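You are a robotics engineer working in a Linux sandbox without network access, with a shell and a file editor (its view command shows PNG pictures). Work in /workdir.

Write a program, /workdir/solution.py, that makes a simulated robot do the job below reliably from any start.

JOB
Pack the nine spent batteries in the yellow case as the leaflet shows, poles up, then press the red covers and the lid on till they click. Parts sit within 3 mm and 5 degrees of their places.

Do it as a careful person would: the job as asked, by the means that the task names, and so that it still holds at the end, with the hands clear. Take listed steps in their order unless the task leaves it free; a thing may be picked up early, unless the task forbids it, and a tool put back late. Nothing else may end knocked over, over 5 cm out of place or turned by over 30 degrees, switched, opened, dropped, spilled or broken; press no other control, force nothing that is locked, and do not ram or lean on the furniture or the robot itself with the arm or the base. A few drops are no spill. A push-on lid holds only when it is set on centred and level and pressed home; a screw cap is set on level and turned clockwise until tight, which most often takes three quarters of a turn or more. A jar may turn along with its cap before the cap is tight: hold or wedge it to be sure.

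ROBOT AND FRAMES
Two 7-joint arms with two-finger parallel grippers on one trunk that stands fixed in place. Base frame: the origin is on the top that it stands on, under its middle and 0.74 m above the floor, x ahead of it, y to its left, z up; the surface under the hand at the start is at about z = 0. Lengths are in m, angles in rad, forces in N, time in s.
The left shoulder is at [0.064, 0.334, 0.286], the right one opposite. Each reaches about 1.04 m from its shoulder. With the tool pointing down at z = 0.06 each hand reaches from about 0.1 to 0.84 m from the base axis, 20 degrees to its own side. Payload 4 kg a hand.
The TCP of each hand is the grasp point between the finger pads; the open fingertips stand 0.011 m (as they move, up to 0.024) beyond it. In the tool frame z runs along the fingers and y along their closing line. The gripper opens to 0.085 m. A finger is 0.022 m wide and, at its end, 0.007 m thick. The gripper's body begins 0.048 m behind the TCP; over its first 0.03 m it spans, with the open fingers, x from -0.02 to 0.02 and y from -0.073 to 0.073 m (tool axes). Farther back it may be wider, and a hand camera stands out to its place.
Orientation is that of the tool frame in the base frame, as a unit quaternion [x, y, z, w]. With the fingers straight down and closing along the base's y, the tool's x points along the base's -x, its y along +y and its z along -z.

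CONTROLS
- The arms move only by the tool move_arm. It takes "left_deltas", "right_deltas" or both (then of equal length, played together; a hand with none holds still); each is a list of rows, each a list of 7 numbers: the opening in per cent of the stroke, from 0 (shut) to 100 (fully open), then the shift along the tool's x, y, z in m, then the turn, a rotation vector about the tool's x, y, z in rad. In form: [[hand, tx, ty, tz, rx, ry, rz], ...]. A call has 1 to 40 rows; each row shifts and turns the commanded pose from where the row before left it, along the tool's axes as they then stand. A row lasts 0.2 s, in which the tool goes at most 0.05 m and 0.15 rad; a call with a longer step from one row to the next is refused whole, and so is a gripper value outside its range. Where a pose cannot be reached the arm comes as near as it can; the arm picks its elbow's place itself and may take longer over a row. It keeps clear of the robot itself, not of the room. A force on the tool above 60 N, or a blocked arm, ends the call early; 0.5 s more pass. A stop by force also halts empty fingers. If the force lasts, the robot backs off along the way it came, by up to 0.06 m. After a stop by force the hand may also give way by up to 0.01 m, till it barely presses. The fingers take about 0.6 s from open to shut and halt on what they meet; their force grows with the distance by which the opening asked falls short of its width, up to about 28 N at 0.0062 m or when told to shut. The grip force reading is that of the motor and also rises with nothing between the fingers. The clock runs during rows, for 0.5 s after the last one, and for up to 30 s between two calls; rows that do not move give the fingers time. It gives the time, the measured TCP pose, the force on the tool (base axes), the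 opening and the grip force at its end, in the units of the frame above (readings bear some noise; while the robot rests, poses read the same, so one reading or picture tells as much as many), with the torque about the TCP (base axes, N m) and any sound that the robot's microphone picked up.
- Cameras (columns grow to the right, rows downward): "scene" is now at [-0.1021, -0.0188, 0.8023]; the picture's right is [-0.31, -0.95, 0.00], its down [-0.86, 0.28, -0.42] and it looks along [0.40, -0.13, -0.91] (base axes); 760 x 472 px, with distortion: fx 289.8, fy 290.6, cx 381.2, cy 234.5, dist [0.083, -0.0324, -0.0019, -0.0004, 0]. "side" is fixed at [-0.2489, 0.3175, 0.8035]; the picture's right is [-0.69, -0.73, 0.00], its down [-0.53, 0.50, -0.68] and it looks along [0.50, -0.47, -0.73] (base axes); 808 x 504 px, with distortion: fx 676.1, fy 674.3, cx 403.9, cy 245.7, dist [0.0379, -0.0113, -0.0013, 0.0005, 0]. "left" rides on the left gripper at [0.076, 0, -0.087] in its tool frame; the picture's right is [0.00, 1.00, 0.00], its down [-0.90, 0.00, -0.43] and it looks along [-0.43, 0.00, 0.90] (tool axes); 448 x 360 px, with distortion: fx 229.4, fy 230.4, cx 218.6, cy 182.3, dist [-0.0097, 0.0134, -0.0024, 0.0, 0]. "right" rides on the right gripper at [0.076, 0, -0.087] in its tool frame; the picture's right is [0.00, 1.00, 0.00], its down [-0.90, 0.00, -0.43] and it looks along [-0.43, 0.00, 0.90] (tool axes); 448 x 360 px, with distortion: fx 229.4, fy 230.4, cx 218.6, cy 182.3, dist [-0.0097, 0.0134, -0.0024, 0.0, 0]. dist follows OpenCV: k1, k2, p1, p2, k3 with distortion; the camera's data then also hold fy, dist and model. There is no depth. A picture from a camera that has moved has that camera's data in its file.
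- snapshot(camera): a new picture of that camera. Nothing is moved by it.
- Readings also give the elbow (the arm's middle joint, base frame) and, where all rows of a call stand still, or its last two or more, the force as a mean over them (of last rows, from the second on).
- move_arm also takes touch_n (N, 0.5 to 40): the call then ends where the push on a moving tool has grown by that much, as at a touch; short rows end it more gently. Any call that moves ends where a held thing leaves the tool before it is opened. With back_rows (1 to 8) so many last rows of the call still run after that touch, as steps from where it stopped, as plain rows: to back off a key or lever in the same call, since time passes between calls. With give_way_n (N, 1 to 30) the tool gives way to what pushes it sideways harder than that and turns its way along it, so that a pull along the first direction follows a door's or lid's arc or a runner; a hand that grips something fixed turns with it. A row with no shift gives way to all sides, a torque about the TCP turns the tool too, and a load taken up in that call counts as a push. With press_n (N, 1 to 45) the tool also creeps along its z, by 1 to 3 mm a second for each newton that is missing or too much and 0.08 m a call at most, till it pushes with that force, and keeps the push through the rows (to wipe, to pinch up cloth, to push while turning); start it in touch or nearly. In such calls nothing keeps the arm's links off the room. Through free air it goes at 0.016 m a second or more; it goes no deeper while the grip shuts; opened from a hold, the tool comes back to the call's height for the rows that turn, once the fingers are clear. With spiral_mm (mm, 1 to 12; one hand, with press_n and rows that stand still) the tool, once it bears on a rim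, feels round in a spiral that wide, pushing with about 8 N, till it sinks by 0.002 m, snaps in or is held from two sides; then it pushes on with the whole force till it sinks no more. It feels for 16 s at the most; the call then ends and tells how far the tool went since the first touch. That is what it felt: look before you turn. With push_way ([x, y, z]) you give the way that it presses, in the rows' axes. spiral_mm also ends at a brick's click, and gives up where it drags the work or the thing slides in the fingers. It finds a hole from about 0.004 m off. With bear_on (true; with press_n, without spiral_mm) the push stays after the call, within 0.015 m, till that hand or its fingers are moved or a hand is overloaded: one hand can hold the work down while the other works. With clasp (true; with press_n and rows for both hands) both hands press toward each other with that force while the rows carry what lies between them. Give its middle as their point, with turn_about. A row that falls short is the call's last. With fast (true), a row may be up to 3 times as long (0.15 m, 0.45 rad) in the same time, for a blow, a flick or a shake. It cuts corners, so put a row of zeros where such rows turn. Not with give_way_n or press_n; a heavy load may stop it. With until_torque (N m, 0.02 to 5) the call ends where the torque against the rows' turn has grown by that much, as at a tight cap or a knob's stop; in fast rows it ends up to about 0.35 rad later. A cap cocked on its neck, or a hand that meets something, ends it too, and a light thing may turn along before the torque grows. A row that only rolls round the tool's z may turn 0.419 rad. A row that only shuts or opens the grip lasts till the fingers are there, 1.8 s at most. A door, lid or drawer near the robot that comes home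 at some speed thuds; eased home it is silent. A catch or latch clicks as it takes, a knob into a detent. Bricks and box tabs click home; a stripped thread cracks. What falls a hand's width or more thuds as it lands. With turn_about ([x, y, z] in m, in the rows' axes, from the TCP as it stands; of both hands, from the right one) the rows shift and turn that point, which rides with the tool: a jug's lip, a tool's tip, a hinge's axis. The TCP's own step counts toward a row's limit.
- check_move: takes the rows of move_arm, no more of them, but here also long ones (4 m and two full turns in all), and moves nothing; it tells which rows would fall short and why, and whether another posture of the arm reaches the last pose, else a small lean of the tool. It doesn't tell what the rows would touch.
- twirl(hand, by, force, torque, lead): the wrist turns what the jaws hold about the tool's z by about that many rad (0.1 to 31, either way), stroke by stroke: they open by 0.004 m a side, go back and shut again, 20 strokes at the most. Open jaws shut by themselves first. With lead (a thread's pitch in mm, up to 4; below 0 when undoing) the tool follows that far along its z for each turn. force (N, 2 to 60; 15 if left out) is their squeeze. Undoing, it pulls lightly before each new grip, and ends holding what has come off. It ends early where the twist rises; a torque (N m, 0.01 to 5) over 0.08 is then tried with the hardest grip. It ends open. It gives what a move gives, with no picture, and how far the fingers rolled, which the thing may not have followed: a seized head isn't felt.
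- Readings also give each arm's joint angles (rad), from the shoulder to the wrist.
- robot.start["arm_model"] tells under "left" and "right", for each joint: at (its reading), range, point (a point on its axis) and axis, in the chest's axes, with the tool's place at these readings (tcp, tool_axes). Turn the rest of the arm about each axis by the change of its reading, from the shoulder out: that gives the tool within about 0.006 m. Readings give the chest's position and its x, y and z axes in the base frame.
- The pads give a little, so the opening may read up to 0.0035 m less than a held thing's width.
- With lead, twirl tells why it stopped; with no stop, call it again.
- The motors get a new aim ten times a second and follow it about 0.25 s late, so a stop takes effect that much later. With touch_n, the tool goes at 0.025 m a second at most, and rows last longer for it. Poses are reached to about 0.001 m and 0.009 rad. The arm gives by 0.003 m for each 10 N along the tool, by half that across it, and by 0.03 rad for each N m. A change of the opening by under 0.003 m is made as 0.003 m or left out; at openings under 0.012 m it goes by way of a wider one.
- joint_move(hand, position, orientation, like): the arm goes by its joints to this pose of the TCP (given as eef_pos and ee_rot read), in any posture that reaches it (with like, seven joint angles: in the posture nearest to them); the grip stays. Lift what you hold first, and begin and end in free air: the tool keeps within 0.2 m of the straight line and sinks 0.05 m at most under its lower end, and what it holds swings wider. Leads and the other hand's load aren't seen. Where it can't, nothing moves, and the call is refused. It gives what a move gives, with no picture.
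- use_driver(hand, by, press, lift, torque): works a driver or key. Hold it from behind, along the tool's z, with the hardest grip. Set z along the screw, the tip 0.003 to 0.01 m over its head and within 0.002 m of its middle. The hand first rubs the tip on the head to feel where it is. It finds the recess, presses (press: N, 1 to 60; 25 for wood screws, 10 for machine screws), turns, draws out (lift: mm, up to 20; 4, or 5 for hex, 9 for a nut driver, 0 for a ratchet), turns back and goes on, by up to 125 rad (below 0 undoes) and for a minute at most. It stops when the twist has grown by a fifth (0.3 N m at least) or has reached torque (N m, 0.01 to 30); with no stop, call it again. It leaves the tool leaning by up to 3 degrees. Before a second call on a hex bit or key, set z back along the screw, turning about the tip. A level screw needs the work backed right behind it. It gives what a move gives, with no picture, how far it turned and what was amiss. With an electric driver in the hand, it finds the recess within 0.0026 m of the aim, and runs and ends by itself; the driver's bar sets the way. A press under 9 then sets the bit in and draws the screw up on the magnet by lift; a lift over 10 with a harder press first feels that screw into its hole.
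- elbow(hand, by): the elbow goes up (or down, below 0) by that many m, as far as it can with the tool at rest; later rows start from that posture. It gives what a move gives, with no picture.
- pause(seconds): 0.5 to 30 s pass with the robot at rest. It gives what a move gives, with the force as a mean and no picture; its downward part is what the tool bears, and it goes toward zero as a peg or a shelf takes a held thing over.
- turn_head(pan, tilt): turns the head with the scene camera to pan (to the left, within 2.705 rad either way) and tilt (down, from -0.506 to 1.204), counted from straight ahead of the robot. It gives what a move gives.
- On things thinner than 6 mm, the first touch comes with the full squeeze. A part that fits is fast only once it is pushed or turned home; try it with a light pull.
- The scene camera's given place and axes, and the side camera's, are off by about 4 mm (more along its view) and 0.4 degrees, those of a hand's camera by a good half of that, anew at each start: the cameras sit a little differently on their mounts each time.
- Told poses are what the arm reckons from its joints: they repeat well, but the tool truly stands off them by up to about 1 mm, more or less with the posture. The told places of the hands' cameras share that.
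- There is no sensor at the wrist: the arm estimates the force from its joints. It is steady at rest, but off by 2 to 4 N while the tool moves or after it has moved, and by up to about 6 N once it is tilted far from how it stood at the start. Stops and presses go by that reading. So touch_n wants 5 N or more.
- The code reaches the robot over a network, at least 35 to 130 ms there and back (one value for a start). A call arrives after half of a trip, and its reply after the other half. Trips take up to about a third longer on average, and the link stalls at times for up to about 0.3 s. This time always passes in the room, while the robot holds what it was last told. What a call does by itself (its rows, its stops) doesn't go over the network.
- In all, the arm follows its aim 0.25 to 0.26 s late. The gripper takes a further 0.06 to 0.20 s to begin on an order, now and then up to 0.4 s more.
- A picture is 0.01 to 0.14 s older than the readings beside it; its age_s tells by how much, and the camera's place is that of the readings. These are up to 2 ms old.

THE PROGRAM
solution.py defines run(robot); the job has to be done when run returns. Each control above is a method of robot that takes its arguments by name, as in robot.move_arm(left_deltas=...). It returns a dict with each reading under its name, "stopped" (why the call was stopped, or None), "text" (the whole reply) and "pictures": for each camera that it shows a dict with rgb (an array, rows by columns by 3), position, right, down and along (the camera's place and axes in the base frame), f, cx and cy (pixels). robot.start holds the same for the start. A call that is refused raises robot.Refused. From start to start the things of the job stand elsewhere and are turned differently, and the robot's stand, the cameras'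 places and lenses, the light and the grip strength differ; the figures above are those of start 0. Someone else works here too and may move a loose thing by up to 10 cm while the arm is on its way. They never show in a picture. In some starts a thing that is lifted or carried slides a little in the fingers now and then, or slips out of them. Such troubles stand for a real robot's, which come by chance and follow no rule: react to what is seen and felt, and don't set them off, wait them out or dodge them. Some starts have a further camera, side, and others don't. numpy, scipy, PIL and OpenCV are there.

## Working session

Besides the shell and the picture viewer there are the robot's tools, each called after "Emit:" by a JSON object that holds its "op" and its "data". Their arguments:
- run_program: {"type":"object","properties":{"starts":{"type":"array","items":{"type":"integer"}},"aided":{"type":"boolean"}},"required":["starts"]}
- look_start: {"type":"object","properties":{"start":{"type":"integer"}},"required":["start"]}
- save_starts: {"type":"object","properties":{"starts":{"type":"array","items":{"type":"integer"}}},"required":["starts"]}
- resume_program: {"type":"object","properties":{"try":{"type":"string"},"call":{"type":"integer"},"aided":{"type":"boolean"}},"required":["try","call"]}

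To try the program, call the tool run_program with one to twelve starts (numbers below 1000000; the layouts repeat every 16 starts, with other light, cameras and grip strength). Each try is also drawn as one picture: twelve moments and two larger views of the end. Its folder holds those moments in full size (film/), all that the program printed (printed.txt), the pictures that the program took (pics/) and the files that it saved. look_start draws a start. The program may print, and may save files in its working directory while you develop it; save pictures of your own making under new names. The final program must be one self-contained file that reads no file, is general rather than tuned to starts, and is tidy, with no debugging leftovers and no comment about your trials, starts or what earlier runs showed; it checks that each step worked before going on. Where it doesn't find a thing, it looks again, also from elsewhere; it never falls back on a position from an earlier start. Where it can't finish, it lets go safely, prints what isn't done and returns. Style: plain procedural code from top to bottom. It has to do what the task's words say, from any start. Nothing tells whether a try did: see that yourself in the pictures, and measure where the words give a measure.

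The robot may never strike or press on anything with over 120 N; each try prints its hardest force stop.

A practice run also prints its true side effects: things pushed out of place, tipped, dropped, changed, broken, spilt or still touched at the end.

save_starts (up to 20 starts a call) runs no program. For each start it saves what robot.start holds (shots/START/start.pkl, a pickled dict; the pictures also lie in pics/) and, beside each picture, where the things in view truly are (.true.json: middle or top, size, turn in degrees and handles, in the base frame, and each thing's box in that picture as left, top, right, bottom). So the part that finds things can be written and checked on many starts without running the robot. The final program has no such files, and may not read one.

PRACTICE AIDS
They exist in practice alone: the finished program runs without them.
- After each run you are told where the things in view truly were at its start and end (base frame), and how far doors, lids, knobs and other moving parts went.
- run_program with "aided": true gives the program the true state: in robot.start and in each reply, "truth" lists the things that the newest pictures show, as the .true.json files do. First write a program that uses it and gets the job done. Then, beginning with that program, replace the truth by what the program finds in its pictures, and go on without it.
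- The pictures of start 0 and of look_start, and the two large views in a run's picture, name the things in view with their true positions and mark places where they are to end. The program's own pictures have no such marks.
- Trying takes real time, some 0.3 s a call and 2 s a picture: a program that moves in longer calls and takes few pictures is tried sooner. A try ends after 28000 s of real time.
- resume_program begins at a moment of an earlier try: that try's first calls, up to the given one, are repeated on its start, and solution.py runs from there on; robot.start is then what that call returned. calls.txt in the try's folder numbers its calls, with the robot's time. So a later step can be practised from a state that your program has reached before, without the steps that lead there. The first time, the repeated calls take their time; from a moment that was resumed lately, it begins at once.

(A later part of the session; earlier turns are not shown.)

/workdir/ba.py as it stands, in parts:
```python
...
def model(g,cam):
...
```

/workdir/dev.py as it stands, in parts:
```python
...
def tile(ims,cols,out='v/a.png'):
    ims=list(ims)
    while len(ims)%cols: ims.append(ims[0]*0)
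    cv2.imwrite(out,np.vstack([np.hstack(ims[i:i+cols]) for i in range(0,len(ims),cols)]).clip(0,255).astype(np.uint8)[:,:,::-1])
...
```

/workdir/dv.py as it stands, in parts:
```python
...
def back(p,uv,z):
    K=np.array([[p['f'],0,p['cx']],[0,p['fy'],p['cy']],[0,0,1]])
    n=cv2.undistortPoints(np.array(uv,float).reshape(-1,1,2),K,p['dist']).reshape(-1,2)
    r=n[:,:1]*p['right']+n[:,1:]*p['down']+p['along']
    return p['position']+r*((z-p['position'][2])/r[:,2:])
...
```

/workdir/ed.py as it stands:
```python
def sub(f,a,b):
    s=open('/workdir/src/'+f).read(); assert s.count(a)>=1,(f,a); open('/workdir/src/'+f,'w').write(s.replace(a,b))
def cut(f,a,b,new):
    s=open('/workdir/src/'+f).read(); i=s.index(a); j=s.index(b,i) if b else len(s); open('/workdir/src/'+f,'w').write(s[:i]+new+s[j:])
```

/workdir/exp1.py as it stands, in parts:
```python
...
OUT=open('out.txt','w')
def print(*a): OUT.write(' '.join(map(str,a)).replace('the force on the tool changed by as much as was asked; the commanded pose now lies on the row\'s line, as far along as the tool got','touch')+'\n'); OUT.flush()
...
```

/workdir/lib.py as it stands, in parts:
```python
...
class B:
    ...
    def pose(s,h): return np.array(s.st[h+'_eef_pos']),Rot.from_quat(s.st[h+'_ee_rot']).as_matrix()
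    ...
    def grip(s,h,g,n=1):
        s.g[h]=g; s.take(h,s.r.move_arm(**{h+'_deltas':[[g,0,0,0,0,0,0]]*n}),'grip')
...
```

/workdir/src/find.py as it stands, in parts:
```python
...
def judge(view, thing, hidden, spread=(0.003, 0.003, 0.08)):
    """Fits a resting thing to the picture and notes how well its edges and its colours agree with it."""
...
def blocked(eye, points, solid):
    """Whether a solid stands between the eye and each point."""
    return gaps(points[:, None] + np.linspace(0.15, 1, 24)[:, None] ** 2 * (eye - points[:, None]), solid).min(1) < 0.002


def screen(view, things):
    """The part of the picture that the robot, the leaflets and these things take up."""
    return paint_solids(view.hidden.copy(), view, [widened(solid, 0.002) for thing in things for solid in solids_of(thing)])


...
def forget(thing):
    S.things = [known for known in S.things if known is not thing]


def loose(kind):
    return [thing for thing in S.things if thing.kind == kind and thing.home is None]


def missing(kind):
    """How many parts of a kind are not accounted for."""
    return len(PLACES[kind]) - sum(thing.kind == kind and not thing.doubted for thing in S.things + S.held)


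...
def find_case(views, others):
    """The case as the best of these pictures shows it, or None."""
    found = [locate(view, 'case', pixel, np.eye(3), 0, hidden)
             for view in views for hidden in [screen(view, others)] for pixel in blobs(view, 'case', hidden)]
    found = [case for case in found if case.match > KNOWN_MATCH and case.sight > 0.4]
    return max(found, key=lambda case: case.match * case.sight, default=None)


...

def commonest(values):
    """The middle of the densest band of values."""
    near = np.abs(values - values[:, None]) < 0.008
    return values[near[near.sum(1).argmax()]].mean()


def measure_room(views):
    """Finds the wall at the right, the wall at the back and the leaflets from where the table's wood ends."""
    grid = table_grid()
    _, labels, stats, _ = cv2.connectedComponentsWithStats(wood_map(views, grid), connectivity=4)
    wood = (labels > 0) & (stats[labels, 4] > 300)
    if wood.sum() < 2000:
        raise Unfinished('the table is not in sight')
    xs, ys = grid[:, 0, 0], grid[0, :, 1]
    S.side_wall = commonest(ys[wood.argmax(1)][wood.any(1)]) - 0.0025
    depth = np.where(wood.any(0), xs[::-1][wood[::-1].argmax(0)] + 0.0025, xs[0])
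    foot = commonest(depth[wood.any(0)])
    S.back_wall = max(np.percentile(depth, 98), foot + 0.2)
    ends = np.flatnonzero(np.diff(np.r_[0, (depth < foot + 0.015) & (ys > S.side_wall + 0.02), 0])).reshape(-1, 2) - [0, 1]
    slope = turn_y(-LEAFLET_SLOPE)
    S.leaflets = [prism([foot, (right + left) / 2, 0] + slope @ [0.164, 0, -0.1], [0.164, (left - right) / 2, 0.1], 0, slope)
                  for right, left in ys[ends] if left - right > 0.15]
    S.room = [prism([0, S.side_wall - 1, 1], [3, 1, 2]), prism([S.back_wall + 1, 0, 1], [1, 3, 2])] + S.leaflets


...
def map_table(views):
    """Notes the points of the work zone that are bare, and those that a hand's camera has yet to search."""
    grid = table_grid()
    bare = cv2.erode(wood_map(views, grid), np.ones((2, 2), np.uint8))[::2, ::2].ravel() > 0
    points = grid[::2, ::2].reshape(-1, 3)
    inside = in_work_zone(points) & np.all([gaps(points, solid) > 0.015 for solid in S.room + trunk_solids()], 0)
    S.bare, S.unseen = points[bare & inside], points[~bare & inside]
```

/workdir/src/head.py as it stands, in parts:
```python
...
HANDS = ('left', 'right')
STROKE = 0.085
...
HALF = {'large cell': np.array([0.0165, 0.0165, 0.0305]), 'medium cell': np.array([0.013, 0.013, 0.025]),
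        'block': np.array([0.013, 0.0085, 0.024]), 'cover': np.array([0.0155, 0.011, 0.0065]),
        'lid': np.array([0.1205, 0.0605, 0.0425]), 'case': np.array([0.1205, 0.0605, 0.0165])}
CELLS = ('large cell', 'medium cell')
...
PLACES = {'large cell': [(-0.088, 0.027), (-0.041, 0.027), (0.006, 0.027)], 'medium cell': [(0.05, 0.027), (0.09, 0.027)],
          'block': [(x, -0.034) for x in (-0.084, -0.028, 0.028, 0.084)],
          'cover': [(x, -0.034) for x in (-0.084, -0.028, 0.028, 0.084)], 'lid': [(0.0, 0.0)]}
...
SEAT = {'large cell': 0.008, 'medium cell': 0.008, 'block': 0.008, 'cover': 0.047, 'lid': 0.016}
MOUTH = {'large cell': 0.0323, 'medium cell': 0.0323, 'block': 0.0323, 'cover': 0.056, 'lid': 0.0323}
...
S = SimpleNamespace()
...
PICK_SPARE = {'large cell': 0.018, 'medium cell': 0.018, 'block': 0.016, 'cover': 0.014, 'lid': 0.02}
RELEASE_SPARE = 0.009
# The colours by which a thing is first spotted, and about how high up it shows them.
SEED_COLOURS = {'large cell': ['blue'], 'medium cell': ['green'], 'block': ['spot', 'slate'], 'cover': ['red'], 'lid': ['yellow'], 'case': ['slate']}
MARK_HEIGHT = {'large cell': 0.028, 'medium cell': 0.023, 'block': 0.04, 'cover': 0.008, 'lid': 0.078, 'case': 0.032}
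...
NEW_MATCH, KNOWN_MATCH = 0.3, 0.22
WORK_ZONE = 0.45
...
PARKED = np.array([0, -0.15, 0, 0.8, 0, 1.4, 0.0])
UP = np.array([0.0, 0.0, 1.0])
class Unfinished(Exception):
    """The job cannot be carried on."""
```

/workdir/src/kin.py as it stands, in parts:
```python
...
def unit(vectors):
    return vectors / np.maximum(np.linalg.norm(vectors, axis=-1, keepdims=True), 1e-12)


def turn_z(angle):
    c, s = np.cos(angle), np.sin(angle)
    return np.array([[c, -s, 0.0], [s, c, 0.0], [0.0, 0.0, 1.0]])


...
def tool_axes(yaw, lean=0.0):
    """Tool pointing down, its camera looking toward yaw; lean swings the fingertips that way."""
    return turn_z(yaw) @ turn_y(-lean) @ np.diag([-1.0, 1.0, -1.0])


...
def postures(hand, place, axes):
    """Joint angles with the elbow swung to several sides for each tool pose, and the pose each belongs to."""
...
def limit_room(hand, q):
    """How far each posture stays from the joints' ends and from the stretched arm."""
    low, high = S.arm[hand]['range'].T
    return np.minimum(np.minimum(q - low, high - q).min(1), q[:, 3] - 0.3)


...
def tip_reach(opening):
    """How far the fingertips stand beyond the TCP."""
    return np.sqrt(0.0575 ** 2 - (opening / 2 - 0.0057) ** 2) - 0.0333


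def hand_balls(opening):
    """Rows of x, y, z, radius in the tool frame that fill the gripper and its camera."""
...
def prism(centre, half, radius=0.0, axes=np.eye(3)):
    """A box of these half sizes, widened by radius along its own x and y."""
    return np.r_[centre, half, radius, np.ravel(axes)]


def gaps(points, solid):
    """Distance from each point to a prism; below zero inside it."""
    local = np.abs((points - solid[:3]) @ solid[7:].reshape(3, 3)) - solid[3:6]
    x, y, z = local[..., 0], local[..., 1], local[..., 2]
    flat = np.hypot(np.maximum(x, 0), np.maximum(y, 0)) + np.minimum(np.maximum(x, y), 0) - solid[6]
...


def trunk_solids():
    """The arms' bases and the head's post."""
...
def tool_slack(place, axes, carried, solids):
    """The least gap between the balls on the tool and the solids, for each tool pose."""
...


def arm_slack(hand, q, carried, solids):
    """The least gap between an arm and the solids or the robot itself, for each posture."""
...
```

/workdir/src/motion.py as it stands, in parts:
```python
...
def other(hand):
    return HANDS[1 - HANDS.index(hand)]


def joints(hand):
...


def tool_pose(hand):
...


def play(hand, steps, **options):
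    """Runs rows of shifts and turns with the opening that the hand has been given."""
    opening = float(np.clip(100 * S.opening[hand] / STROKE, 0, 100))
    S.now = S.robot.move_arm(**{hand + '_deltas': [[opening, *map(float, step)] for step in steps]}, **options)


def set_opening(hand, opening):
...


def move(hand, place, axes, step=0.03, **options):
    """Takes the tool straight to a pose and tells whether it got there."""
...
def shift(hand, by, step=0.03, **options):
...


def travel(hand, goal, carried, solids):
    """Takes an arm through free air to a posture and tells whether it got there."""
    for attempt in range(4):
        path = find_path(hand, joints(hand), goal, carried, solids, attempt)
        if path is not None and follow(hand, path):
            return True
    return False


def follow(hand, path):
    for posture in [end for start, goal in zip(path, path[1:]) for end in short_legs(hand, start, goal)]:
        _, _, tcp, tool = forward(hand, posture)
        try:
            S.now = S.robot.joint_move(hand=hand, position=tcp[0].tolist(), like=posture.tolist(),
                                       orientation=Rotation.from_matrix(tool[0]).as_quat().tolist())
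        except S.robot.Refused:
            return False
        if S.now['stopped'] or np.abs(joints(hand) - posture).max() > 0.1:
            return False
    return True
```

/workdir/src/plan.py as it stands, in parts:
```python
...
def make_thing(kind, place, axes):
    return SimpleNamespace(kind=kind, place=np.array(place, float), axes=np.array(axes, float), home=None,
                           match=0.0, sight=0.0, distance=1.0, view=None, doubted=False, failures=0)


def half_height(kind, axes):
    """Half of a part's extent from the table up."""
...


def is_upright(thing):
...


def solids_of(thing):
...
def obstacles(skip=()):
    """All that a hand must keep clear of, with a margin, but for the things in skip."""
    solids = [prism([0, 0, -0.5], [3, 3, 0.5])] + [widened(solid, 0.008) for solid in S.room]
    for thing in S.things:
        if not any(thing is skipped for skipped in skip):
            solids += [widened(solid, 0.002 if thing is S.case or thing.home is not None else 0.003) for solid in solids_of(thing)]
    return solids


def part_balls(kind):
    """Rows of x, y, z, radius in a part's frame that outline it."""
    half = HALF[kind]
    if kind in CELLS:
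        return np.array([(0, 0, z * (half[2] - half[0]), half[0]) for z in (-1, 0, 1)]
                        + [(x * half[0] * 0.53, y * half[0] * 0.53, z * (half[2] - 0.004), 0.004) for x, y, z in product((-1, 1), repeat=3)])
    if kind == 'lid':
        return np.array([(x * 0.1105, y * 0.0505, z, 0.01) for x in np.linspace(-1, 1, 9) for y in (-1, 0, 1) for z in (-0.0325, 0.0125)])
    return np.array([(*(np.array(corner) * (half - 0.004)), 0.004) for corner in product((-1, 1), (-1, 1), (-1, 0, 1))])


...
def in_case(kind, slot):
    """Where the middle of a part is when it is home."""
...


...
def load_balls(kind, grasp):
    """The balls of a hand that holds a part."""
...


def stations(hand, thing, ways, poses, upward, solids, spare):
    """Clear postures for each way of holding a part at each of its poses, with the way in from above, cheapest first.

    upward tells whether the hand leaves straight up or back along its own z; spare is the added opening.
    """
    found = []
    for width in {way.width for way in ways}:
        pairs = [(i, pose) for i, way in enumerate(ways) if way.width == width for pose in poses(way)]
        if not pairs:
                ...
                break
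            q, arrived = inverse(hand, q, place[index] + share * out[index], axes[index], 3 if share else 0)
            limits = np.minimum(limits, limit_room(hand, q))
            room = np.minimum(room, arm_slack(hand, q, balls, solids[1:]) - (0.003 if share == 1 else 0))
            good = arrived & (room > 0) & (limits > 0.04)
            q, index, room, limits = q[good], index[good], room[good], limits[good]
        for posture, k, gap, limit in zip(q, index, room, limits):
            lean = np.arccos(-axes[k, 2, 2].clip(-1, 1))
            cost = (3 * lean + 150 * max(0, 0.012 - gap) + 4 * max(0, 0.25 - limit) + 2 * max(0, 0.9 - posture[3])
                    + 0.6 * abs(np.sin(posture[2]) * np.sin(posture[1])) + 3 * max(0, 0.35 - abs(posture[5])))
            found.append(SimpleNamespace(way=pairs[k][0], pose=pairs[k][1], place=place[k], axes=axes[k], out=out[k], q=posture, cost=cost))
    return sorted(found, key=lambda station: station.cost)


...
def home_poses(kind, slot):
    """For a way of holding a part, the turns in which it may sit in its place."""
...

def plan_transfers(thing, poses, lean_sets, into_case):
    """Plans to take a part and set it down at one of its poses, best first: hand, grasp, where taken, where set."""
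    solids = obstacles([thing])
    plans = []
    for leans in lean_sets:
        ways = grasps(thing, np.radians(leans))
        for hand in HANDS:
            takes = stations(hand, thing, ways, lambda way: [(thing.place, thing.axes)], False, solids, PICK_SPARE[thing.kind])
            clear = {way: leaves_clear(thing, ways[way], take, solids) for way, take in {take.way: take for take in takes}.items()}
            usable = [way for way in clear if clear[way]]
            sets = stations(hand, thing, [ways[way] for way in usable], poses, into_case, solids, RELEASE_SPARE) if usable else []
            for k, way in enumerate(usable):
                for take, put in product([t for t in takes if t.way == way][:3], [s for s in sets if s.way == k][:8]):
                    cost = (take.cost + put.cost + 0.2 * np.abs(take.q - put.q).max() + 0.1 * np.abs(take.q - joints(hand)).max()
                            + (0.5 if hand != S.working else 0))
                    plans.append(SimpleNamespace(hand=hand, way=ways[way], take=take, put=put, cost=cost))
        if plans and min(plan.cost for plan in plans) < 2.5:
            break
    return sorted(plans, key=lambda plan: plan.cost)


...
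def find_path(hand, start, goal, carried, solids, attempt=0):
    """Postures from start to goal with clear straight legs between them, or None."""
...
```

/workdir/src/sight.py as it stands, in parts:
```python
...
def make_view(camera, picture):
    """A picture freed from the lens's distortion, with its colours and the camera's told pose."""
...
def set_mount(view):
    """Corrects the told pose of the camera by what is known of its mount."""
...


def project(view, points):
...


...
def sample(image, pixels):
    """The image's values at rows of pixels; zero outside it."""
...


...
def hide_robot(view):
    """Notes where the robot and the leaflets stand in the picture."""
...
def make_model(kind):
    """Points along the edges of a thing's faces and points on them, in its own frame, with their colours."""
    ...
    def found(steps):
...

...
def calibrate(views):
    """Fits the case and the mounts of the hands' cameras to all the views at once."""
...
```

View /workdir/v/a.png

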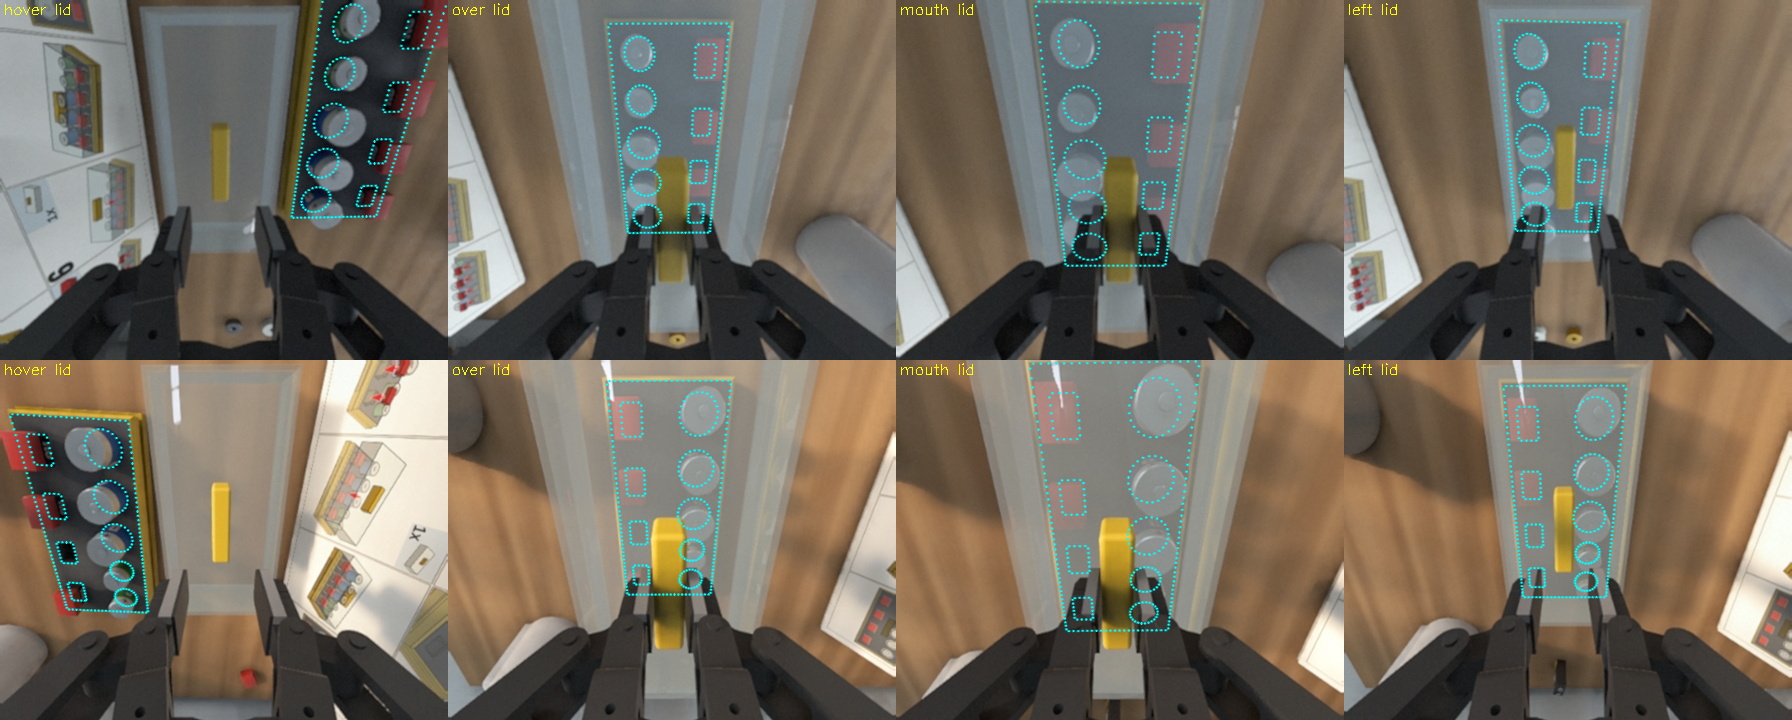

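```bash
cd /workdir; cat > src/look.py <<'E'
# ---------------------------------------------------------------- looking about

def take_view(camera):
    view = make_view(camera, S.robot.snapshot(camera=camera)['pictures'][camera])
    hide_robot(view)
    return view


def head_views():
    views = []
    for pan in (-0.9, -0.3, 0.3):
        S.now = S.robot.turn_head(pan=pan, tilt=1.15)
        views.append(take_view('scene'))
    return views


def look(hand):
    """Takes a picture with a hand's camera and notes what it shows."""
    view = take_view(hand)
    for thing in S.held:
        place, axes = tool_pose(hand)
        thing.axes = axes @ S.grip.axes.T
        thing.place = place - thing.axes @ S.grip.place
        view.hidden = screen(view, [thing])
    notice(view)
    return view


def viewpoints(hand, aim, distances):
    """Clear postures in which a hand's camera sees a point from above, with a cost that grows where it has looked before."""
    eye_place, eye_axes = S.eye[hand]
    settings = list(product(np.arange(12) * np.pi / 6, (-0.1, 0.2), distances))
    axes = np.array([tool_axes(yaw, lean) for yaw, lean, _ in settings])
    sights = axes @ (eye_axes @ unit(np.array([0, -0.15, 1.0])))
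    eyes = aim - np.array(settings)[:, 2:] * sights
    solids = [solid for solid in obstacles()[1:] + trunk_solids() if gaps(aim, solid) > 0.003]
    costs = np.array([6.0 * any(blocked(eye, aim[None], solid)[0] for solid in solids) for eye in eyes]) + 4 * np.array(settings)[:, 2]
    for seen_by, earlier_aim, earlier_sight in S.looks:
        if np.linalg.norm(earlier_aim - aim) < 0.04:
            costs += (3 if seen_by == hand else 1.5) * np.exp(-(np.linalg.norm(sights - earlier_sight, axis=1) / 0.4) ** 2)
    q, index = postures(hand, eyes - axes @ eye_place, axes)
    if not len(q):
        return []
    clear = (limit_room(hand, q) > 0.1) & (arm_slack(hand, q, carried_by(hand), obstacles() + [headroom()]) > 0.015)
    return [SimpleNamespace(hand=hand, q=posture, sight=sights[k],
                            cost=costs[k] + posture_cost(posture) + 0.3 * np.abs(posture - joints(hand)).max() + 1.5 * (hand != S.working))
            for posture, k in zip(q[clear], index[clear])]


def go_to_view(aim, hands=HANDS, distances=(0.24, 0.32)):
    """Takes a hand to a fresh view of a point and gives that hand, or None."""
    for _ in range(3):
        options = [option for hand in ([S.working] if S.held else hands) for option in viewpoints(hand, aim, distances)]
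        if not options:
            return None
        best = min(options, key=lambda option: option.cost)
        S.looks.append((best.hand, aim, best.sight))
        if work_with(best.hand) and travel(best.hand, best.q):
            play(best.hand, np.zeros((1, 6)))
            return best.hand
    return None


def look_at(aim):
    hand = go_to_view(aim)
    return look(hand) if hand else None


def park(hand):
    """Takes an arm up and out of the way."""
    if np.abs(joints(hand) - PARKED).max() > 0.1 and not travel(hand, PARKED):
        return False
    S.resting[hand] = PARKED
    return True


def work_with(hand):
    if not park(other(hand)):
        return False
    S.working = hand
    return True


def overview():
    """Takes the arms out of the way and pictures the whole table with the head."""
    if not all([park(hand) for hand in HANDS]):
        raise Unfinished('an arm cannot be taken out of the way')
    S.overview = head_views()


def study_room():
    """Finds the walls, the leaflets and the case, and measures how the cameras sit."""
    measure_room(head_views())
    S.room = S.room[:1] + [prism([1.6, 0, 1], [1, 3, 2]), prism([0, 0, 0], [3, 3, 0.28])]
    for hand in HANDS:
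        shift(hand, UP * max(0, 0.4 - tool_pose(hand)[0][2]))
        S.resting[hand] = joints(hand)
    for _ in range(3):
        overview()
        S.case = find_case(S.overview, [])
        if S.case:
            break
    else:
        raise Unfinished('the case is not in sight')
    measure_room(S.overview)
    S.middle, S.things = S.case.place, [S.case]
    views = [take_view(hand) for hand in HANDS for _ in range(4) if go_to_view(S.case.place + 0.016 * UP, [hand])]
    if not views or calibrate(views) < KNOWN_MATCH:
        S.case = find_case(views, [])
        if S.case is None or calibrate(views) < KNOWN_MATCH:
            raise Unfinished('the case cannot be measured')
        S.things = [S.case]
    elif np.linalg.norm(S.case.place - S.middle) < 0.02:
        S.mount['scene'][:3] = S.case.place - S.middle
    for view in S.overview:
        set_mount(view)
    measure_room(S.overview)
    map_table(S.overview)
    for view in views:
        notice(view)


def search(kinds):
    """Looks at what the head could not tell apart or could not see, till the parts of these kinds are accounted for."""
    for _ in range(20):
        S.unseen = S.unseen[np.all([gaps(S.unseen, solid) > 0.008 for thing in S.things for solid in solids_of(thing)], 0)]
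        if not len(S.unseen) or all(missing(kind) <= 0 for kind in kinds):
            return
        shown = np.any([sample(1 - cv2.dilate(screen(view, S.things), np.ones((7, 7), np.uint8)), project(view, S.unseen)) > 0.5
                        for view in S.overview], 0)
        point = S.unseen[np.argmin(np.linalg.norm(S.unseen - S.middle, axis=1) - shown)]
        apart = np.linalg.norm(S.unseen - point, axis=1)
        aim = (point + S.unseen[apart < 0.12].mean(0)) / 2
        S.unseen = S.unseen[apart > 0.025]
        look_at(aim + 0.02 * UP)


def parts_to_take(kind):
    """The loose parts of a kind, surest first; where none is known, they are looked for."""
    for attempt in range(4):
        for thing in loose(kind):
            if thing.doubted and thing.failures < 6:
                thing.failures += 1
                look_at(thing.place)
        parts = [thing for thing in loose(kind) if not thing.doubted and thing.failures < 6]
        if parts:
            return sorted(parts, key=lambda thing: thing.failures - thing.match)
        if attempt < 3:
            S.upset = S.upset or attempt > 0
            overview()
            map_table(S.overview)
            search([kind])
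    raise Unfinished(f'no {kind} can be found')


def place_case(case):
    """Takes the case to stand at a new pose, with all that is packed in it."""
    turn = case.axes @ S.case.axes.T
    for thing in S.things:
        if thing.home is not None:
            thing.place, thing.axes = case.place + turn @ (thing.place - S.case.place), turn @ thing.axes
    S.case.place, S.case.axes = case.place, case.axes


def check_case(view):
    """Follows the case in a picture; tells whether it was seen where it is taken to be."""
    case = make_thing('case', S.case.place, S.case.axes)
    hidden = screen(view, [thing for thing in S.things if thing is not S.case])
    if judge(view, case, hidden, (0.002, 0.002, 0.015)) < NEW_MATCH:
        return False
    if np.linalg.norm(case.place - S.case.place) < 0.002:
        case.place = (case.place + S.case.place) / 2
        case.axes = Rotation.from_matrix([case.axes, S.case.axes]).mean().as_matrix()
    place_case(case)
    return True


def find_case_again():
    """Looks for the case from several sides; tells whether it is known where it stands."""
    for _ in range(4):
        view = look_at(S.case.place + 0.016 * UP)
        if view and check_case(view):
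            return True
        case = find_case([view], [thing for kind in PLACES for thing in loose(kind)]) if view else None
        if case:
            case.axes = case.axes @ turn_z(np.pi * (case.axes[:, 0] @ S.case.axes[:, 0] < 0))
            place_case(case)
    return False
E
cat > src/job.py <<'E'
# ---------------------------------------------------------------- taking and setting down

def tool_at(pose, way):
    """Where the tool is when a part that is held in this way has this pose."""
    return pose[0] + pose[1] @ way.place, pose[1] @ way.axes


def reach_start(thing, plans):
    """Takes an open hand to the start of the best plan that can be carried through, and gives that plan or None."""
    tried = []
    for plan in plans:
        if len(tried) < 6 and not any(np.abs(plan.take.q - take).max() + np.abs(plan.put.q - put).max() < 0.5 for take, put in tried):
            tried.append((plan.take.q, plan.put.q))
            solids = obstacles([thing]) + [headroom()]
            if find_path(plan.hand, plan.take.q, plan.put.q, load_balls(thing.kind, plan.way), solids) and work_with(plan.hand):
                set_opening(plan.hand, plan.way.width + PICK_SPARE[thing.kind])
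                if travel(plan.hand, plan.take.q):
                    return plan
    return None


def close_in(thing, plan):
    """Lowers the open hand round a part, looking on the way; tells whether the part is then between the fingers."""
    hand, out = plan.hand, plan.take.out
    way = SimpleNamespace(place=thing.axes.T @ (plan.take.place - thing.place), axes=thing.axes.T @ plan.take.axes)
    views = []
    for share in (1, 0.45, 0):
        place, axes = tool_at((thing.place, thing.axes), way)
        if not (move(hand, place + share * out, axes) if share == 1 else move(hand, place + share * out, axes, 0.01, touch_n=8)):
            break
        views.append(look(hand))
        if thing.kind == 'lid':
            check_case(views[-1])
        if not any(known is thing for known in S.things) or (thing.doubted and share > 0):
            return False
        if share == 0:
            return True
        place, axes = tool_at((thing.place, thing.axes), way)
        way_down = place + np.linspace(0, share, 5)[:, None] * out
        slack = tool_slack(way_down, np.tile(axes, (5, 1, 1)), hand_balls(S.opening[hand]), obstacles([thing])[1:] + trunk_solids())
        if np.linalg.norm(place - plan.take.place) > 0.012 or np.abs(axes - plan.take.axes).max() > 0.15 or slack.min() < -0.002:
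            return False
        if share < 1 and not any(thing.view is view for view in views):
            break
    thing.failures += 1
    thing.tried.append(plan.take.q)
    return False


def holding(hand):
    return abs(S.now[hand + '_width'] - S.grip.width) < 0.0035


def take(thing, plans):
    """Grips a part and lifts it by one of the plans; gives that plan, or None if the hand is empty."""
    plan = reach_start(thing, plans)
    if plan is None:
        thing.failures += 1
        return None
    hand, opening = plan.hand, S.opening[plan.hand]
    if close_in(thing, plan):
        set_opening(hand, 0.0)
        place, axes = tool_pose(hand)
        offset = (place - thing.place) @ axes * [1, 0, 1]
        S.grip = SimpleNamespace(place=plan.way.axes @ offset, axes=plan.way.axes, width=plan.way.width)
        if holding(hand):
            forget(thing)
            S.held, thing.origin = [thing], (thing.place, thing.axes)
            shift(hand, plan.take.out)
            return plan if still_held(hand) else None
        set_opening(hand, opening)
        thing.doubted, thing.failures = True, thing.failures + 1
    place, axes = tool_pose(hand)
    move(hand, place + plan.take.out * max(0, 1 - (place[2] - plan.take.place[2]) / plan.take.out[2]), axes)
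    return None


def still_held(hand):
    """Whether the part is still in the fingers; if it has dropped, the place below is searched."""
    if holding(hand):
        return True
    kind, (place, axes) = S.held[0].kind, tool_pose(hand)
    S.held, S.upset = [], True
    shift(hand, UP * max(0, 0.15 - place[2]))
    set_opening(hand, STROKE)
    for _ in range(3):
        if missing(kind) > 0:
            look_at(place * [1, 1, 0] + 0.02 * UP)
    return False


def let_go(hand, out, home=None):
    """Opens the fingers a little and draws them back."""
    thing, (place, axes) = S.held[0], tool_pose(hand)
    thing.axes = axes @ S.grip.axes.T
    thing.place, thing.home = place - thing.axes @ S.grip.place, home
    thing.axes = levelled(thing.axes)
    thing.place[2] = half_height(thing.kind, thing.axes) if home is None else in_case(thing.kind, home)[2]
    set_opening(hand, S.grip.width + RELEASE_SPARE)
    S.held, S.things = [], S.things + [thing]
    shift(hand, out * 0.4, 0.01)
    shift(hand, out * 0.6)
    return look(hand)


def levelled(axes):
    """The nearest turn in which a part rests flat."""
    upward = axes[:, np.abs(axes[2]).argmax()]
    return Rotation.from_rotvec(np.cross(upward * np.sign(upward[2]), UP)).as_matrix() @ axes


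def carry(hand, poses, upward, first=None):
    """Carries the held part to above one of its poses and gives that station, or None."""
    options = [first] if first else []
    for attempt in range(4):
        if attempt == len(options):
            options += stations(hand, S.held[0], [S.grip], poses, upward, obstacles(), RELEASE_SPARE)[:12:4]
        if attempt >= len(options) or not holding(hand):
            return None
        if travel(hand, options[attempt].q):
            play(hand, np.zeros((1, 6)))
            return options[attempt]
    return None


def set_down(hand, poses, first=None):
    """Sets the held part down on the table."""
    station = carry(hand, poses, False, first)
    if not still_held(hand):
        return
    if station is None:
        raise Unfinished(f'there is no room to set a {S.held[0].kind} down')
    place, axes = tool_at(station.pose, S.grip)
    move(hand, place + 0.012 * station.out / station.out[2], axes, 0.02, touch_n=8)
    move(hand, place - 0.004 * UP, axes, 0.004, touch_n=5)
    if still_held(hand):
        S.held[0].distance = 1.0
        let_go(hand, station.out)


def free_spots(thing):
    """A few bare places of the table near the case with room for a hand round them."""
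    points = S.bare[np.abs(S.bare - S.middle)[:, 1] < WORK_ZONE - 0.12]
    by_things = np.min([gaps(points, solid) for known in S.things if known is not thing for solid in solids_of(known)], 0)
    by_room = np.min([gaps(points + 0.1 * UP, solid) for solid in S.room + trunk_solids()], 0)
    scores = np.minimum(by_things, 0.06) / 0.06 + np.minimum(by_room, 0.13) / 0.13 - np.linalg.norm(points - thing.place, axis=1)
    scores[(by_things < 0.035) | (np.linalg.norm(points - thing.place * [1, 1, 0], axis=1) < 0.06 * is_upright(thing))] = -9
    spots = []
    while len(spots) < 6 and len(points) and scores.max() > -9:
        spots.append(points[scores.argmax()])
        scores[np.linalg.norm(points - spots[-1], axis=1) < 0.06] = -9
    return spots


def table_poses(thing):
    """For a way of holding a part, where it may be set down: upright, or a quarter turn nearer to that."""
    spots, axes = free_spots(thing), levelled(thing.axes)

    def poses(way):
        turns = [axes]
        if not is_upright(thing):
            turns = [Rotation.from_rotvec(angle * axes @ way.axes[:, 1]).as_matrix() @ axes for angle in (-np.pi / 2, np.pi / 2)]
            turns = [levelled(turned) for turned in turns if turned[2, 2] > axes[2, 2] + 0.5]
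        return [(spot + half_height(thing.kind, turned) * UP, turn_z(yaw) @ turned)
                for turned in turns for spot in spots for yaw in np.arange(6) * np.pi / 3]
    return poses


def put_back(hand):
    """Sets the held part down again, where it came from or else on a free spot."""
    thing = S.held[0]
    thing.failures += 1
    others = table_poses(thing) if thing.kind != 'lid' else lambda way: []
    set_down(hand, lambda way: [thing.origin] + others(way))


def relay(thing):
    """Moves a part to where it can be taken from above, righting it on the way."""
    upright = is_upright(thing)
    poses = table_poses(thing)
    plans = plan_transfers(thing, poses, [[0, -15, 15], [-30, 30, -42, 42, -52, 52]] if upright else [[-45, 45, -39, 39, -51, 51]], False)
    plans = plans or plan_transfers(thing, poses, [[0, -15, 15, -30, 30, -45, 45] if upright else [-45, 45]], False, (-0.33, 0.33))
    plan = take(thing, plans)
    if plan:
        set_down(plan.hand, poses, plan.put)


# ---------------------------------------------------------------- packing

def sink(hand, kind, place, axes):
    """Lowers the held part into its place, feeling for the way in if it bears on the rim; tells whether it went in."""
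    depth = MOUTH[kind] - SEAT[kind]
    move(hand, place + (depth + 0.005) * UP, axes, 0.02, touch_n=8)
    if S.now['stopped']:
        return False
    move(hand, place - 0.004 * UP, axes, 0.005, touch_n=6)
    if holding(hand) and tool_pose(hand)[0][2] - place[2] > 0.004:
        play(hand, np.zeros((2, 6)), press_n=10, spiral_mm=4, push_way=(axes.T @ -UP).tolist())
        if holding(hand) and not S.clicked:
            move(hand, np.r_[tool_pose(hand)[0][:2], place[2] - 0.004], axes, 0.005, touch_n=8)
    miss = tool_pose(hand)[0] - place
    return S.clicked or (miss[2] < 0.45 * depth and np.hypot(*miss[:2]) < 0.008)


def press_home(thing):
    """Presses a cover or the lid with the shut fingertips till it clicks."""
    ways = [SimpleNamespace(place=HALF[thing.kind] * UP - (tip_reach(0) - 0.002) * axes[:, 2], axes=axes, width=0.0)
            for yaw in np.arange(4) * np.pi / 2 for lean in (0, -0.2, 0.2) for axes in [tool_axes(yaw, lean)]]
    solids = obstacles([thing] + [part for part in S.things if part.kind == 'block' and part.home == thing.home])
    options = [(station.cost + (hand != S.working), hand, station) for hand in HANDS
               for station in stations(hand, thing, ways, lambda way: [(thing.place, thing.axes)], True, solids, 0)]
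    for _, hand, station in sorted(options, key=lambda option: option[0])[:12:4]:
        if not S.clicked and work_with(hand):
            set_opening(hand, 0.0)
            if travel(hand, station.q):
                move(hand, station.place + 0.012 * UP, station.axes, touch_n=8)
                move(hand, station.place - 0.018 * UP, station.axes, 0.003, touch_n=PRESS[thing.kind] + 12)
                move(hand, station.place + station.out, station.axes)


def insert(plan, slot):
    """Puts the held part into its place in the case; tells whether it is home."""
    hand, thing, station = plan.hand, S.held[0], plan.put
    kind = thing.kind
    for _ in range(4):
        station = carry(hand, home_poses(kind, slot), True, station)
        if station is None or not holding(hand):
            break
        turn = S.case.axes.T @ station.pose[1]
        if not check_case(look(hand)) and kind != 'lid':
            station = None
            if find_case_again():
                continue
            break
        S.clicked = False
        if sink(hand, kind, *tool_at((in_case(kind, slot), S.case.axes @ turn), S.grip)) and holding(hand):
            if kind in PRESS and not S.clicked:
                shift(hand, -0.015 * UP, 0.003, touch_n=PRESS[kind])
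            let_go(hand, station.out, slot)
            thing.place, thing.axes = in_case(kind, slot), S.case.axes @ turn
            if kind in PRESS and not S.clicked:
                press_home(thing)
                if not S.clicked:
                    raise Unfinished(f'a {kind} does not click')
            return True
        shift(hand, UP * (station.place[2] + station.out[2] - tool_pose(hand)[0][2]))
        station = None
    if still_held(hand):
        put_back(hand)
        find_case_again()
    return False


def pack(kind, slot):
    """Fills one place of the case."""
    for _ in range(14):
        parts, choices = parts_to_take(kind), []
        for thing in [part for part in parts if is_upright(part)]:
            plans = plan_transfers(thing, home_poses(kind, slot), [[0], [-12, 12], [-24, 24]], True)
            if plans:
                choices.append((plans[0].cost + 2 * thing.failures, thing, plans))
                if choices[-1][0] < 2.5:
                    break
        if not choices:
            relay(parts[0])
            continue
        _, thing, plans = min(choices, key=lambda choice: choice[0])
        plan = take(thing, plans)
        if plan and insert(plan, slot):
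            return
    raise Unfinished(f'a {kind} cannot be put in its place')


def begin(robot):
    S.robot, S.now = robot, robot.start
    S.arm = {hand: {name: np.array(value, float) for name, value in model.items()} for hand, model in S.now['arm_model'].items()}
    S.chest = np.array(S.now['chest position'])
    S.models = {kind: make_model(kind) for kind in HALF}
    S.mount = {camera: np.zeros(6) for camera in (*HANDS, 'scene')}
    S.opening = {hand: STROKE for hand in HANDS}
    S.resting = {hand: joints(hand) for hand in HANDS}
    S.things, S.held, S.room, S.leaflets, S.looks = [], [], [], [], []
    S.case, S.middle, S.working, S.upset, S.clicked = None, None, 'left', False, False
    S.eye = {}
    for hand in HANDS:
        view, (place, axes) = take_view(hand), tool_pose(hand)
        S.eye[hand] = axes.T @ (view.place - place), axes.T @ view.axes


def finish():
    """Lets go of what is still held and takes the hands clear."""
    hand = S.working
    if S.held:
        try:
            put_back(hand)
        except Unfinished:
            shift(hand, -UP * tool_pose(hand)[0][2], 0.01, touch_n=6)
            let_go(hand, 0.1 * UP)
    for hand in HANDS:
        park(hand)


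def run(robot):
    begin(robot)
    try:
        study_room()
        search(PLACES)
        for kind in PLACES:
            for slot in range(len(PLACES[kind])):
                pack(kind, slot)
    except (Unfinished, robot.Refused) as trouble:
        undone = {kind: len(PLACES[kind]) - sum(thing.kind == kind and thing.home is not None for thing in S.things) for kind in PLACES}
        print(f'Not done: {trouble}. Still to be put in:', ', '.join(f'{count} {kind}' for kind, count in undone.items() if count) or 'nothing')
    finish()
E
python3 - <<'E'
from ed import *
sub('head.py',"RELEASE_SPARE = 0.009\n","RELEASE_SPARE = 0.009\nPRESS = {'cover': 20, 'lid': 28}\n")
sub('plan.py',"failures=0)","failures=0, tried=[])")
sub('plan.py','''    for thing in S.things:
        if not any(thing is skipped''','''    if S.middle is not None:
        edge = max([S.middle[1] + WORK_ZONE] + [thing.place[1] + 0.11 for thing in S.things])
        solids.append(prism([1.13, edge + 1, 0], [1, 1, 0.21]))
    for thing in S.things:
        if not any(thing is skipped''')
sub('plan.py','def part_balls(kind):','''def headroom():
    """The layer over the table in which parts may stand that have not been seen yet."""
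    return prism([0, 0, 0], [3, 3, 0.07 if missing('lid') <= 0 else 0.095])


def part_balls(kind):''')
sub('plan.py','def stations(hand','''def carried_by(hand):
    return load_balls(S.held[0].kind, S.grip) if S.held and hand == S.working else hand_balls(S.opening[hand])


def posture_cost(q):
    """Grows as the elbow or the wrist straightens and as the elbow swings to the side."""
    return 2 * max(0, 0.9 - q[3]) + 0.6 * abs(np.sin(q[2]) * np.sin(q[1])) + 3 * max(0, 0.35 - abs(q[5]))


def stations(hand''')
cut('plan.py',"            cost = (3 * lean","            found.append(SimpleNamespace(way=pairs","""            cost = 3 * lean + 150 * max(0, 0.012 - gap) + 4 * max(0, 0.25 - limit) + posture_cost(posture)
""")
sub('plan.py',"def plan_transfers(thing, poses, lean_sets, into_case):","def plan_transfers(thing, poses, lean_sets, into_case, askew=(0,)):")
sub('plan.py','''best first: hand, grasp, where taken, where set."""''','''best first: hand, grasp, where taken, where set.

    askew lists the turns that the shutting fingers may give the part.
    """''')
sub('plan.py',"lambda way: [(thing.place, thing.axes)], False, solids, PICK_SPARE[thing.kind])","lambda way: [(thing.place, turn_z(angle) @ thing.axes) for angle in askew],\n                             False, solids, PICK_SPARE[thing.kind])")
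sub('plan.py',"+ (0.5 if hand != S.working else 0))","+ 0.5 * (hand != S.working) + 2 * max(0, -take.axes[2, 0])\n                            + 2 * sum(np.abs(take.q - failed).max() < 0.3 for failed in thing.tried))")
sub('motion.py',"""for step in steps]}, **options)
""","""for step in steps]}, **options)
    S.clicked = S.clicked or any(sound in str(S.now.get('heard')) for sound in ('snap', 'click'))
""")
cut('motion.py','def travel(','def follow','''def travel(hand, goal):
    """Takes an arm through free air to a posture and tells whether it got there."""
    for attempt in range(5):
        path = find_path(hand, joints(hand), goal, carried_by(hand), obstacles() + [headroom()], attempt)
        if path is not None and follow(hand, path):
            return True
        if S.held and not holding(S.working):
            break
    return False


''')
sub('find.py',"S.side_wall = commonest(ys[wood.argmax(1)][wood.any(1)]) - 0.0025","S.side_wall = least_band(ys[wood.argmax(1)][wood.any(1)]) - 0.0025")
sub('find.py',"foot = commonest(depth[wood.any(0)])","foot = least_band(depth[wood.any(0)], 1.0)")
cut('find.py','def commonest','def measure_room','''def least_band(values, share=0.4):
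    """The middle of the lowest band of values that is at least this share as dense as the densest."""
    near = np.abs(values - values[:, None]) < 0.008
    counts = near.sum(1)
    return np.median(values[near[np.where(counts >= share * counts.max(), values, np.inf).argmin()]])


''')
sub('find.py',"prism([0, S.side_wall - 1, 1]","prism([0, S.side_wall - 1.015, 1]")
E
cat > build.py <<'E'
import sys
src='\n\n'.join(open(f'/workdir/src/{f}.py').read().strip('\n')+'\n' for f in('head','kin','plan','motion','sight','find','look','job'))
if 'dev' in sys.argv: src+='\n\n'+open('/workdir/spy.py').read()
for extra in sys.argv[2:]: src+='\n\n'+open(extra).read()
open('/workdir/solution.py','w').write(src); compile(src,'s','exec'); print(len(src.splitlines()),'lines')
E
cat > spy.py <<'E'
import pickle,time,traceback,copy,builtins
np.set_printoptions(precision=3,suppress=True,linewidth=200)
NAMES={'large round battery':'large cell','medium round battery':'medium cell','block battery':'block','pole cover':'cover','battery case lid':'lid','battery case':'case'}
LOG=[];OUT=open('out.txt','w');DEPTH=[0];TRUTH=[[]]
def log(*a): OUT.write(' '.join(map(str,a)).replace("the force on the tool changed by as much as was asked; the commanded pose now lies on the row's line, as far along as the tool got",'touch')+'\n'); OUT.flush()
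class Spy:
    def __init__(s,r): s.r=r; s.start=r.start; s.Refused=r.Refused; s.n=0
    def __getattr__(s,name):
        def call(**k):
            s.n+=1
            try: r=getattr(s.r,name)(**k)
            except s.r.Refused as e: log('REFUSED',name,e); raise
            if name=='snapshot':
                T=r.get('truth',[]); T=T['things'] if isinstance(T,dict) else T; TRUTH[0]=T; cam=k['camera']
                LOG.append((cam,'/'.join(f.name for f in traceback.extract_stack() if f.name in WRAP or f.name=='let_go'),r['pictures'][cam],{a:v for a,v in S.now.items() if a not in('pictures','truth','arm_model')},T,
                   dict(things=[slim(t) for t in S.things],held=[slim(t) for t in S.held],mount=copy.deepcopy(S.mount),room=S.room,leaflets=S.leaflets,middle=S.middle,side_wall=getattr(S,'side_wall',0),upset=S.upset,grip=getattr(S,'grip',None),call=s.n)))
            elif name!='turn_head':
                h=k.get('hand') or ('left' if 'left_deltas' in k else 'right')
                if r['stopped'] or r.get('heard') or 'spiral_mm' in k: log(' '*DEPTH[0],'  #',s.n,name,'SPIRAL' if 'spiral_mm' in k else '',h[0],np.array(r[h+'_eef_pos'])*1e3,'F',r[h+'_force'],'w',r[h+'_width'],r['stopped'] or '',r.get('heard') or '')
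            return r
        return call
def slim(t):
    t=copy.copy(t); t.view=None; return t
def brief(a):
    if isinstance(a,SimpleNamespace):
        if hasattr(a,'kind'): return f'{a.kind}{a.place*1e3//1}up{a.axes[2,2]:.0f}'
        if hasattr(a,'take'): return f'plan({a.hand} lean {np.degrees(np.arccos(-a.take.axes[2,2].clip(-1,1))):.0f} cost {a.cost:.1f})'
        return 'ns'
    if isinstance(a,list): return f'[{len(a)}]'
    return '' if callable(a) or (isinstance(a,np.ndarray) and a.size>3) or isinstance(a,dict) else str(a)
def err(t):
    c=[x for x in TRUTH[0] if NAMES.get(x['name'])==t.kind]
    if not c: return 'notruth'
    x=min(c,key=lambda x:np.linalg.norm(x['centre']-t.place)); d=(x['centre']-t.place)*1e3
    return f"err{d.round(1)} tilt{x['tilt']}"+('' if t.kind in CELLS else f" yaw{(x['yaw']-np.degrees(np.arctan2(t.axes[1,0],t.axes[0,0]))+90)%180-90:.0f}")
WRAP='study_room search overview parts_to_take look_at find_case_again pack take close_in set_down put_back relay sink press_home insert finish calibrate'.split()
def wrap(name):
    f=globals()[name]
    def g(*a,**k):
        log(' '*DEPTH[0]+name,*map(brief,a),'#',S.robot.n,'cpu',round(time.process_time())); DEPTH[0]+=1
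        try: r=f(*a,**k)
        finally: DEPTH[0]-=1
        if r is False or name=='calibrate' or (r is None and name in('take','look_at')): log(' '*DEPTH[0]+name,'->',r)
        return r
    globals()[name]=g
for n in WRAP: wrap(n)
_look,_notice,_travel,_check,_run=look,notice,travel,check_case,run
def notice(view):
    before=[(t,t.doubted,t.place) for t in S.things]; _notice(view); p=' '*DEPTH[0]+f'  pic{len(LOG)-1}'
    for t in S.things:
        b=[x for x in before if x[0] is t]
        if not b: log(p,'NEW',brief(t),f'm{t.match:.2f} d{t.distance:.2f}',err(t))
        elif t.doubted and not b[0][1]: log(p,'DOUBT',brief(t),err(t))
        elif np.linalg.norm(t.place-b[0][2])>.003: log(p,'SHIFT',brief(t),(t.place-b[0][2])*1e3,err(t))
    for t,_,_ in before:
        if not any(t is x for x in S.things): log(p,'GONE',brief(t),err(t))
    for t in S.held:
        if TRUTH[0]: log(p,'held',err(t),'case',err(S.case))
def travel(hand,goal):
    r=_travel(hand,goal)
    if not r: log(' '*DEPTH[0],'NO TRAVEL',hand,joints(hand),goal)
    return r
def check_case(view):
    p=S.case.place; r=_check(view)
    if not r or np.linalg.norm(p-S.case.place)>.0015: log(' '*DEPTH[0],'CASE',r,(S.case.place-p)*1e3)
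    return r
def run(robot):
    spy=Spy(robot)
    try: _run(spy)
    except Exception: log(traceback.format_exc()); print(traceback.format_exc()[-600:])
    finally:
        log('END calls',spy.n,'time',S.now['time_s'],'cpu',round(time.process_time()))
        pickle.dump((LOG,{k:v for k,v in robot.start.items() if k!='pictures'}),open('log.pkl','wb'))
E
python3 build.py dev; df -h /workdir | tail -1; du -sh runs
```

```text
1601 lines
/dev/vda        252G  2.2G   79G   3% /
754M	runs
```

Emit:
{"op": "run_program", "data": {"starts": [2], "aided": true}}

```text
start 2: the program ran to its end; ended at 302 s after 118 calls; force stops 0; side effects: none; picture: runs/012_start2/film.png
truly, at the start (base frame, m): battery case middle [0.3, -0.15, 0.017], turned -93.0 degrees; large round battery middle [0.213, 0.045, 0.031], turned -23.0 degrees; large round battery middle [0.367, 0.072, 0.031], turned 115.0 degrees; large round battery middle [0.215, 0.152, 0.031], turned -166.0 degrees; medium round battery middle [0.456, 0.126, 0.025], turned -40.0 degrees; medium round battery middle [0.297, 0.131, 0.025], turned 14.0 degrees; block battery middle [0.463, -0.403, 0.024], turned -82.0 degrees; block battery middle [0.098, -0.206, 0.024], turned -170.0 degrees; block battery middle [0.52, -0.481, 0.024], turned 147.0 degrees; block battery middle [0.252, -0.381, 0.024], turned -174.0 degrees; pole cover middle [0.334, -0.421, 0.007], turned -75.0 degrees; pole cover middle [0.188, -0.207, 0.007], turned -145.0 degrees; pole cover middle [0.436, -0.329, 0.007], turned 122.0 degrees; pole cover middle [0.146, -0.435, 0.007], turned 42.0 degrees; battery case lid middle [0.451, -0.159, 0.043], turned -91.0 degrees; battery leaflet middle [0.627,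 -0.155, 0.133], turned -90.0 degrees
truly, at the end (base frame, m): battery case middle [0.3, -0.15, 0.017], turned -93.0 degrees; large round battery middle [0.213, 0.045, 0.031], turned -23.0 degrees; large round battery middle [0.367, 0.072, 0.031], turned 115.0 degrees; large round battery middle [0.215, 0.152, 0.031], turned -166.0 degrees; medium round battery middle [0.456, 0.126, 0.025], turned -40.0 degrees; medium round battery middle [0.297, 0.131, 0.025], turned 14.0 degrees; block battery middle [0.463, -0.403, 0.024], turned -82.0 degrees; block battery middle [0.098, -0.206, 0.024], turned -170.0 degrees; block battery middle [0.52, -0.481, 0.024], turned 147.0 degrees; block battery middle [0.252, -0.381, 0.024], turned -174.0 degrees; pole cover middle [0.334, -0.421, 0.007], turned -75.0 degrees; pole cover middle [0.188, -0.207, 0.007], turned -145.0 degrees; pole cover middle [0.436, -0.329, 0.007], turned 122.0 degrees; pole cover middle [0.146, -0.435, 0.007], turned 42.0 degrees; battery case lid middle [0.451, -0.159, 0.043], turned -91.0 degrees
Not done: an arm cannot be taken out of the way. Still to be put in: 3 large cell, 2 medium cell, 4 block, 4 cover, 1 lid
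```

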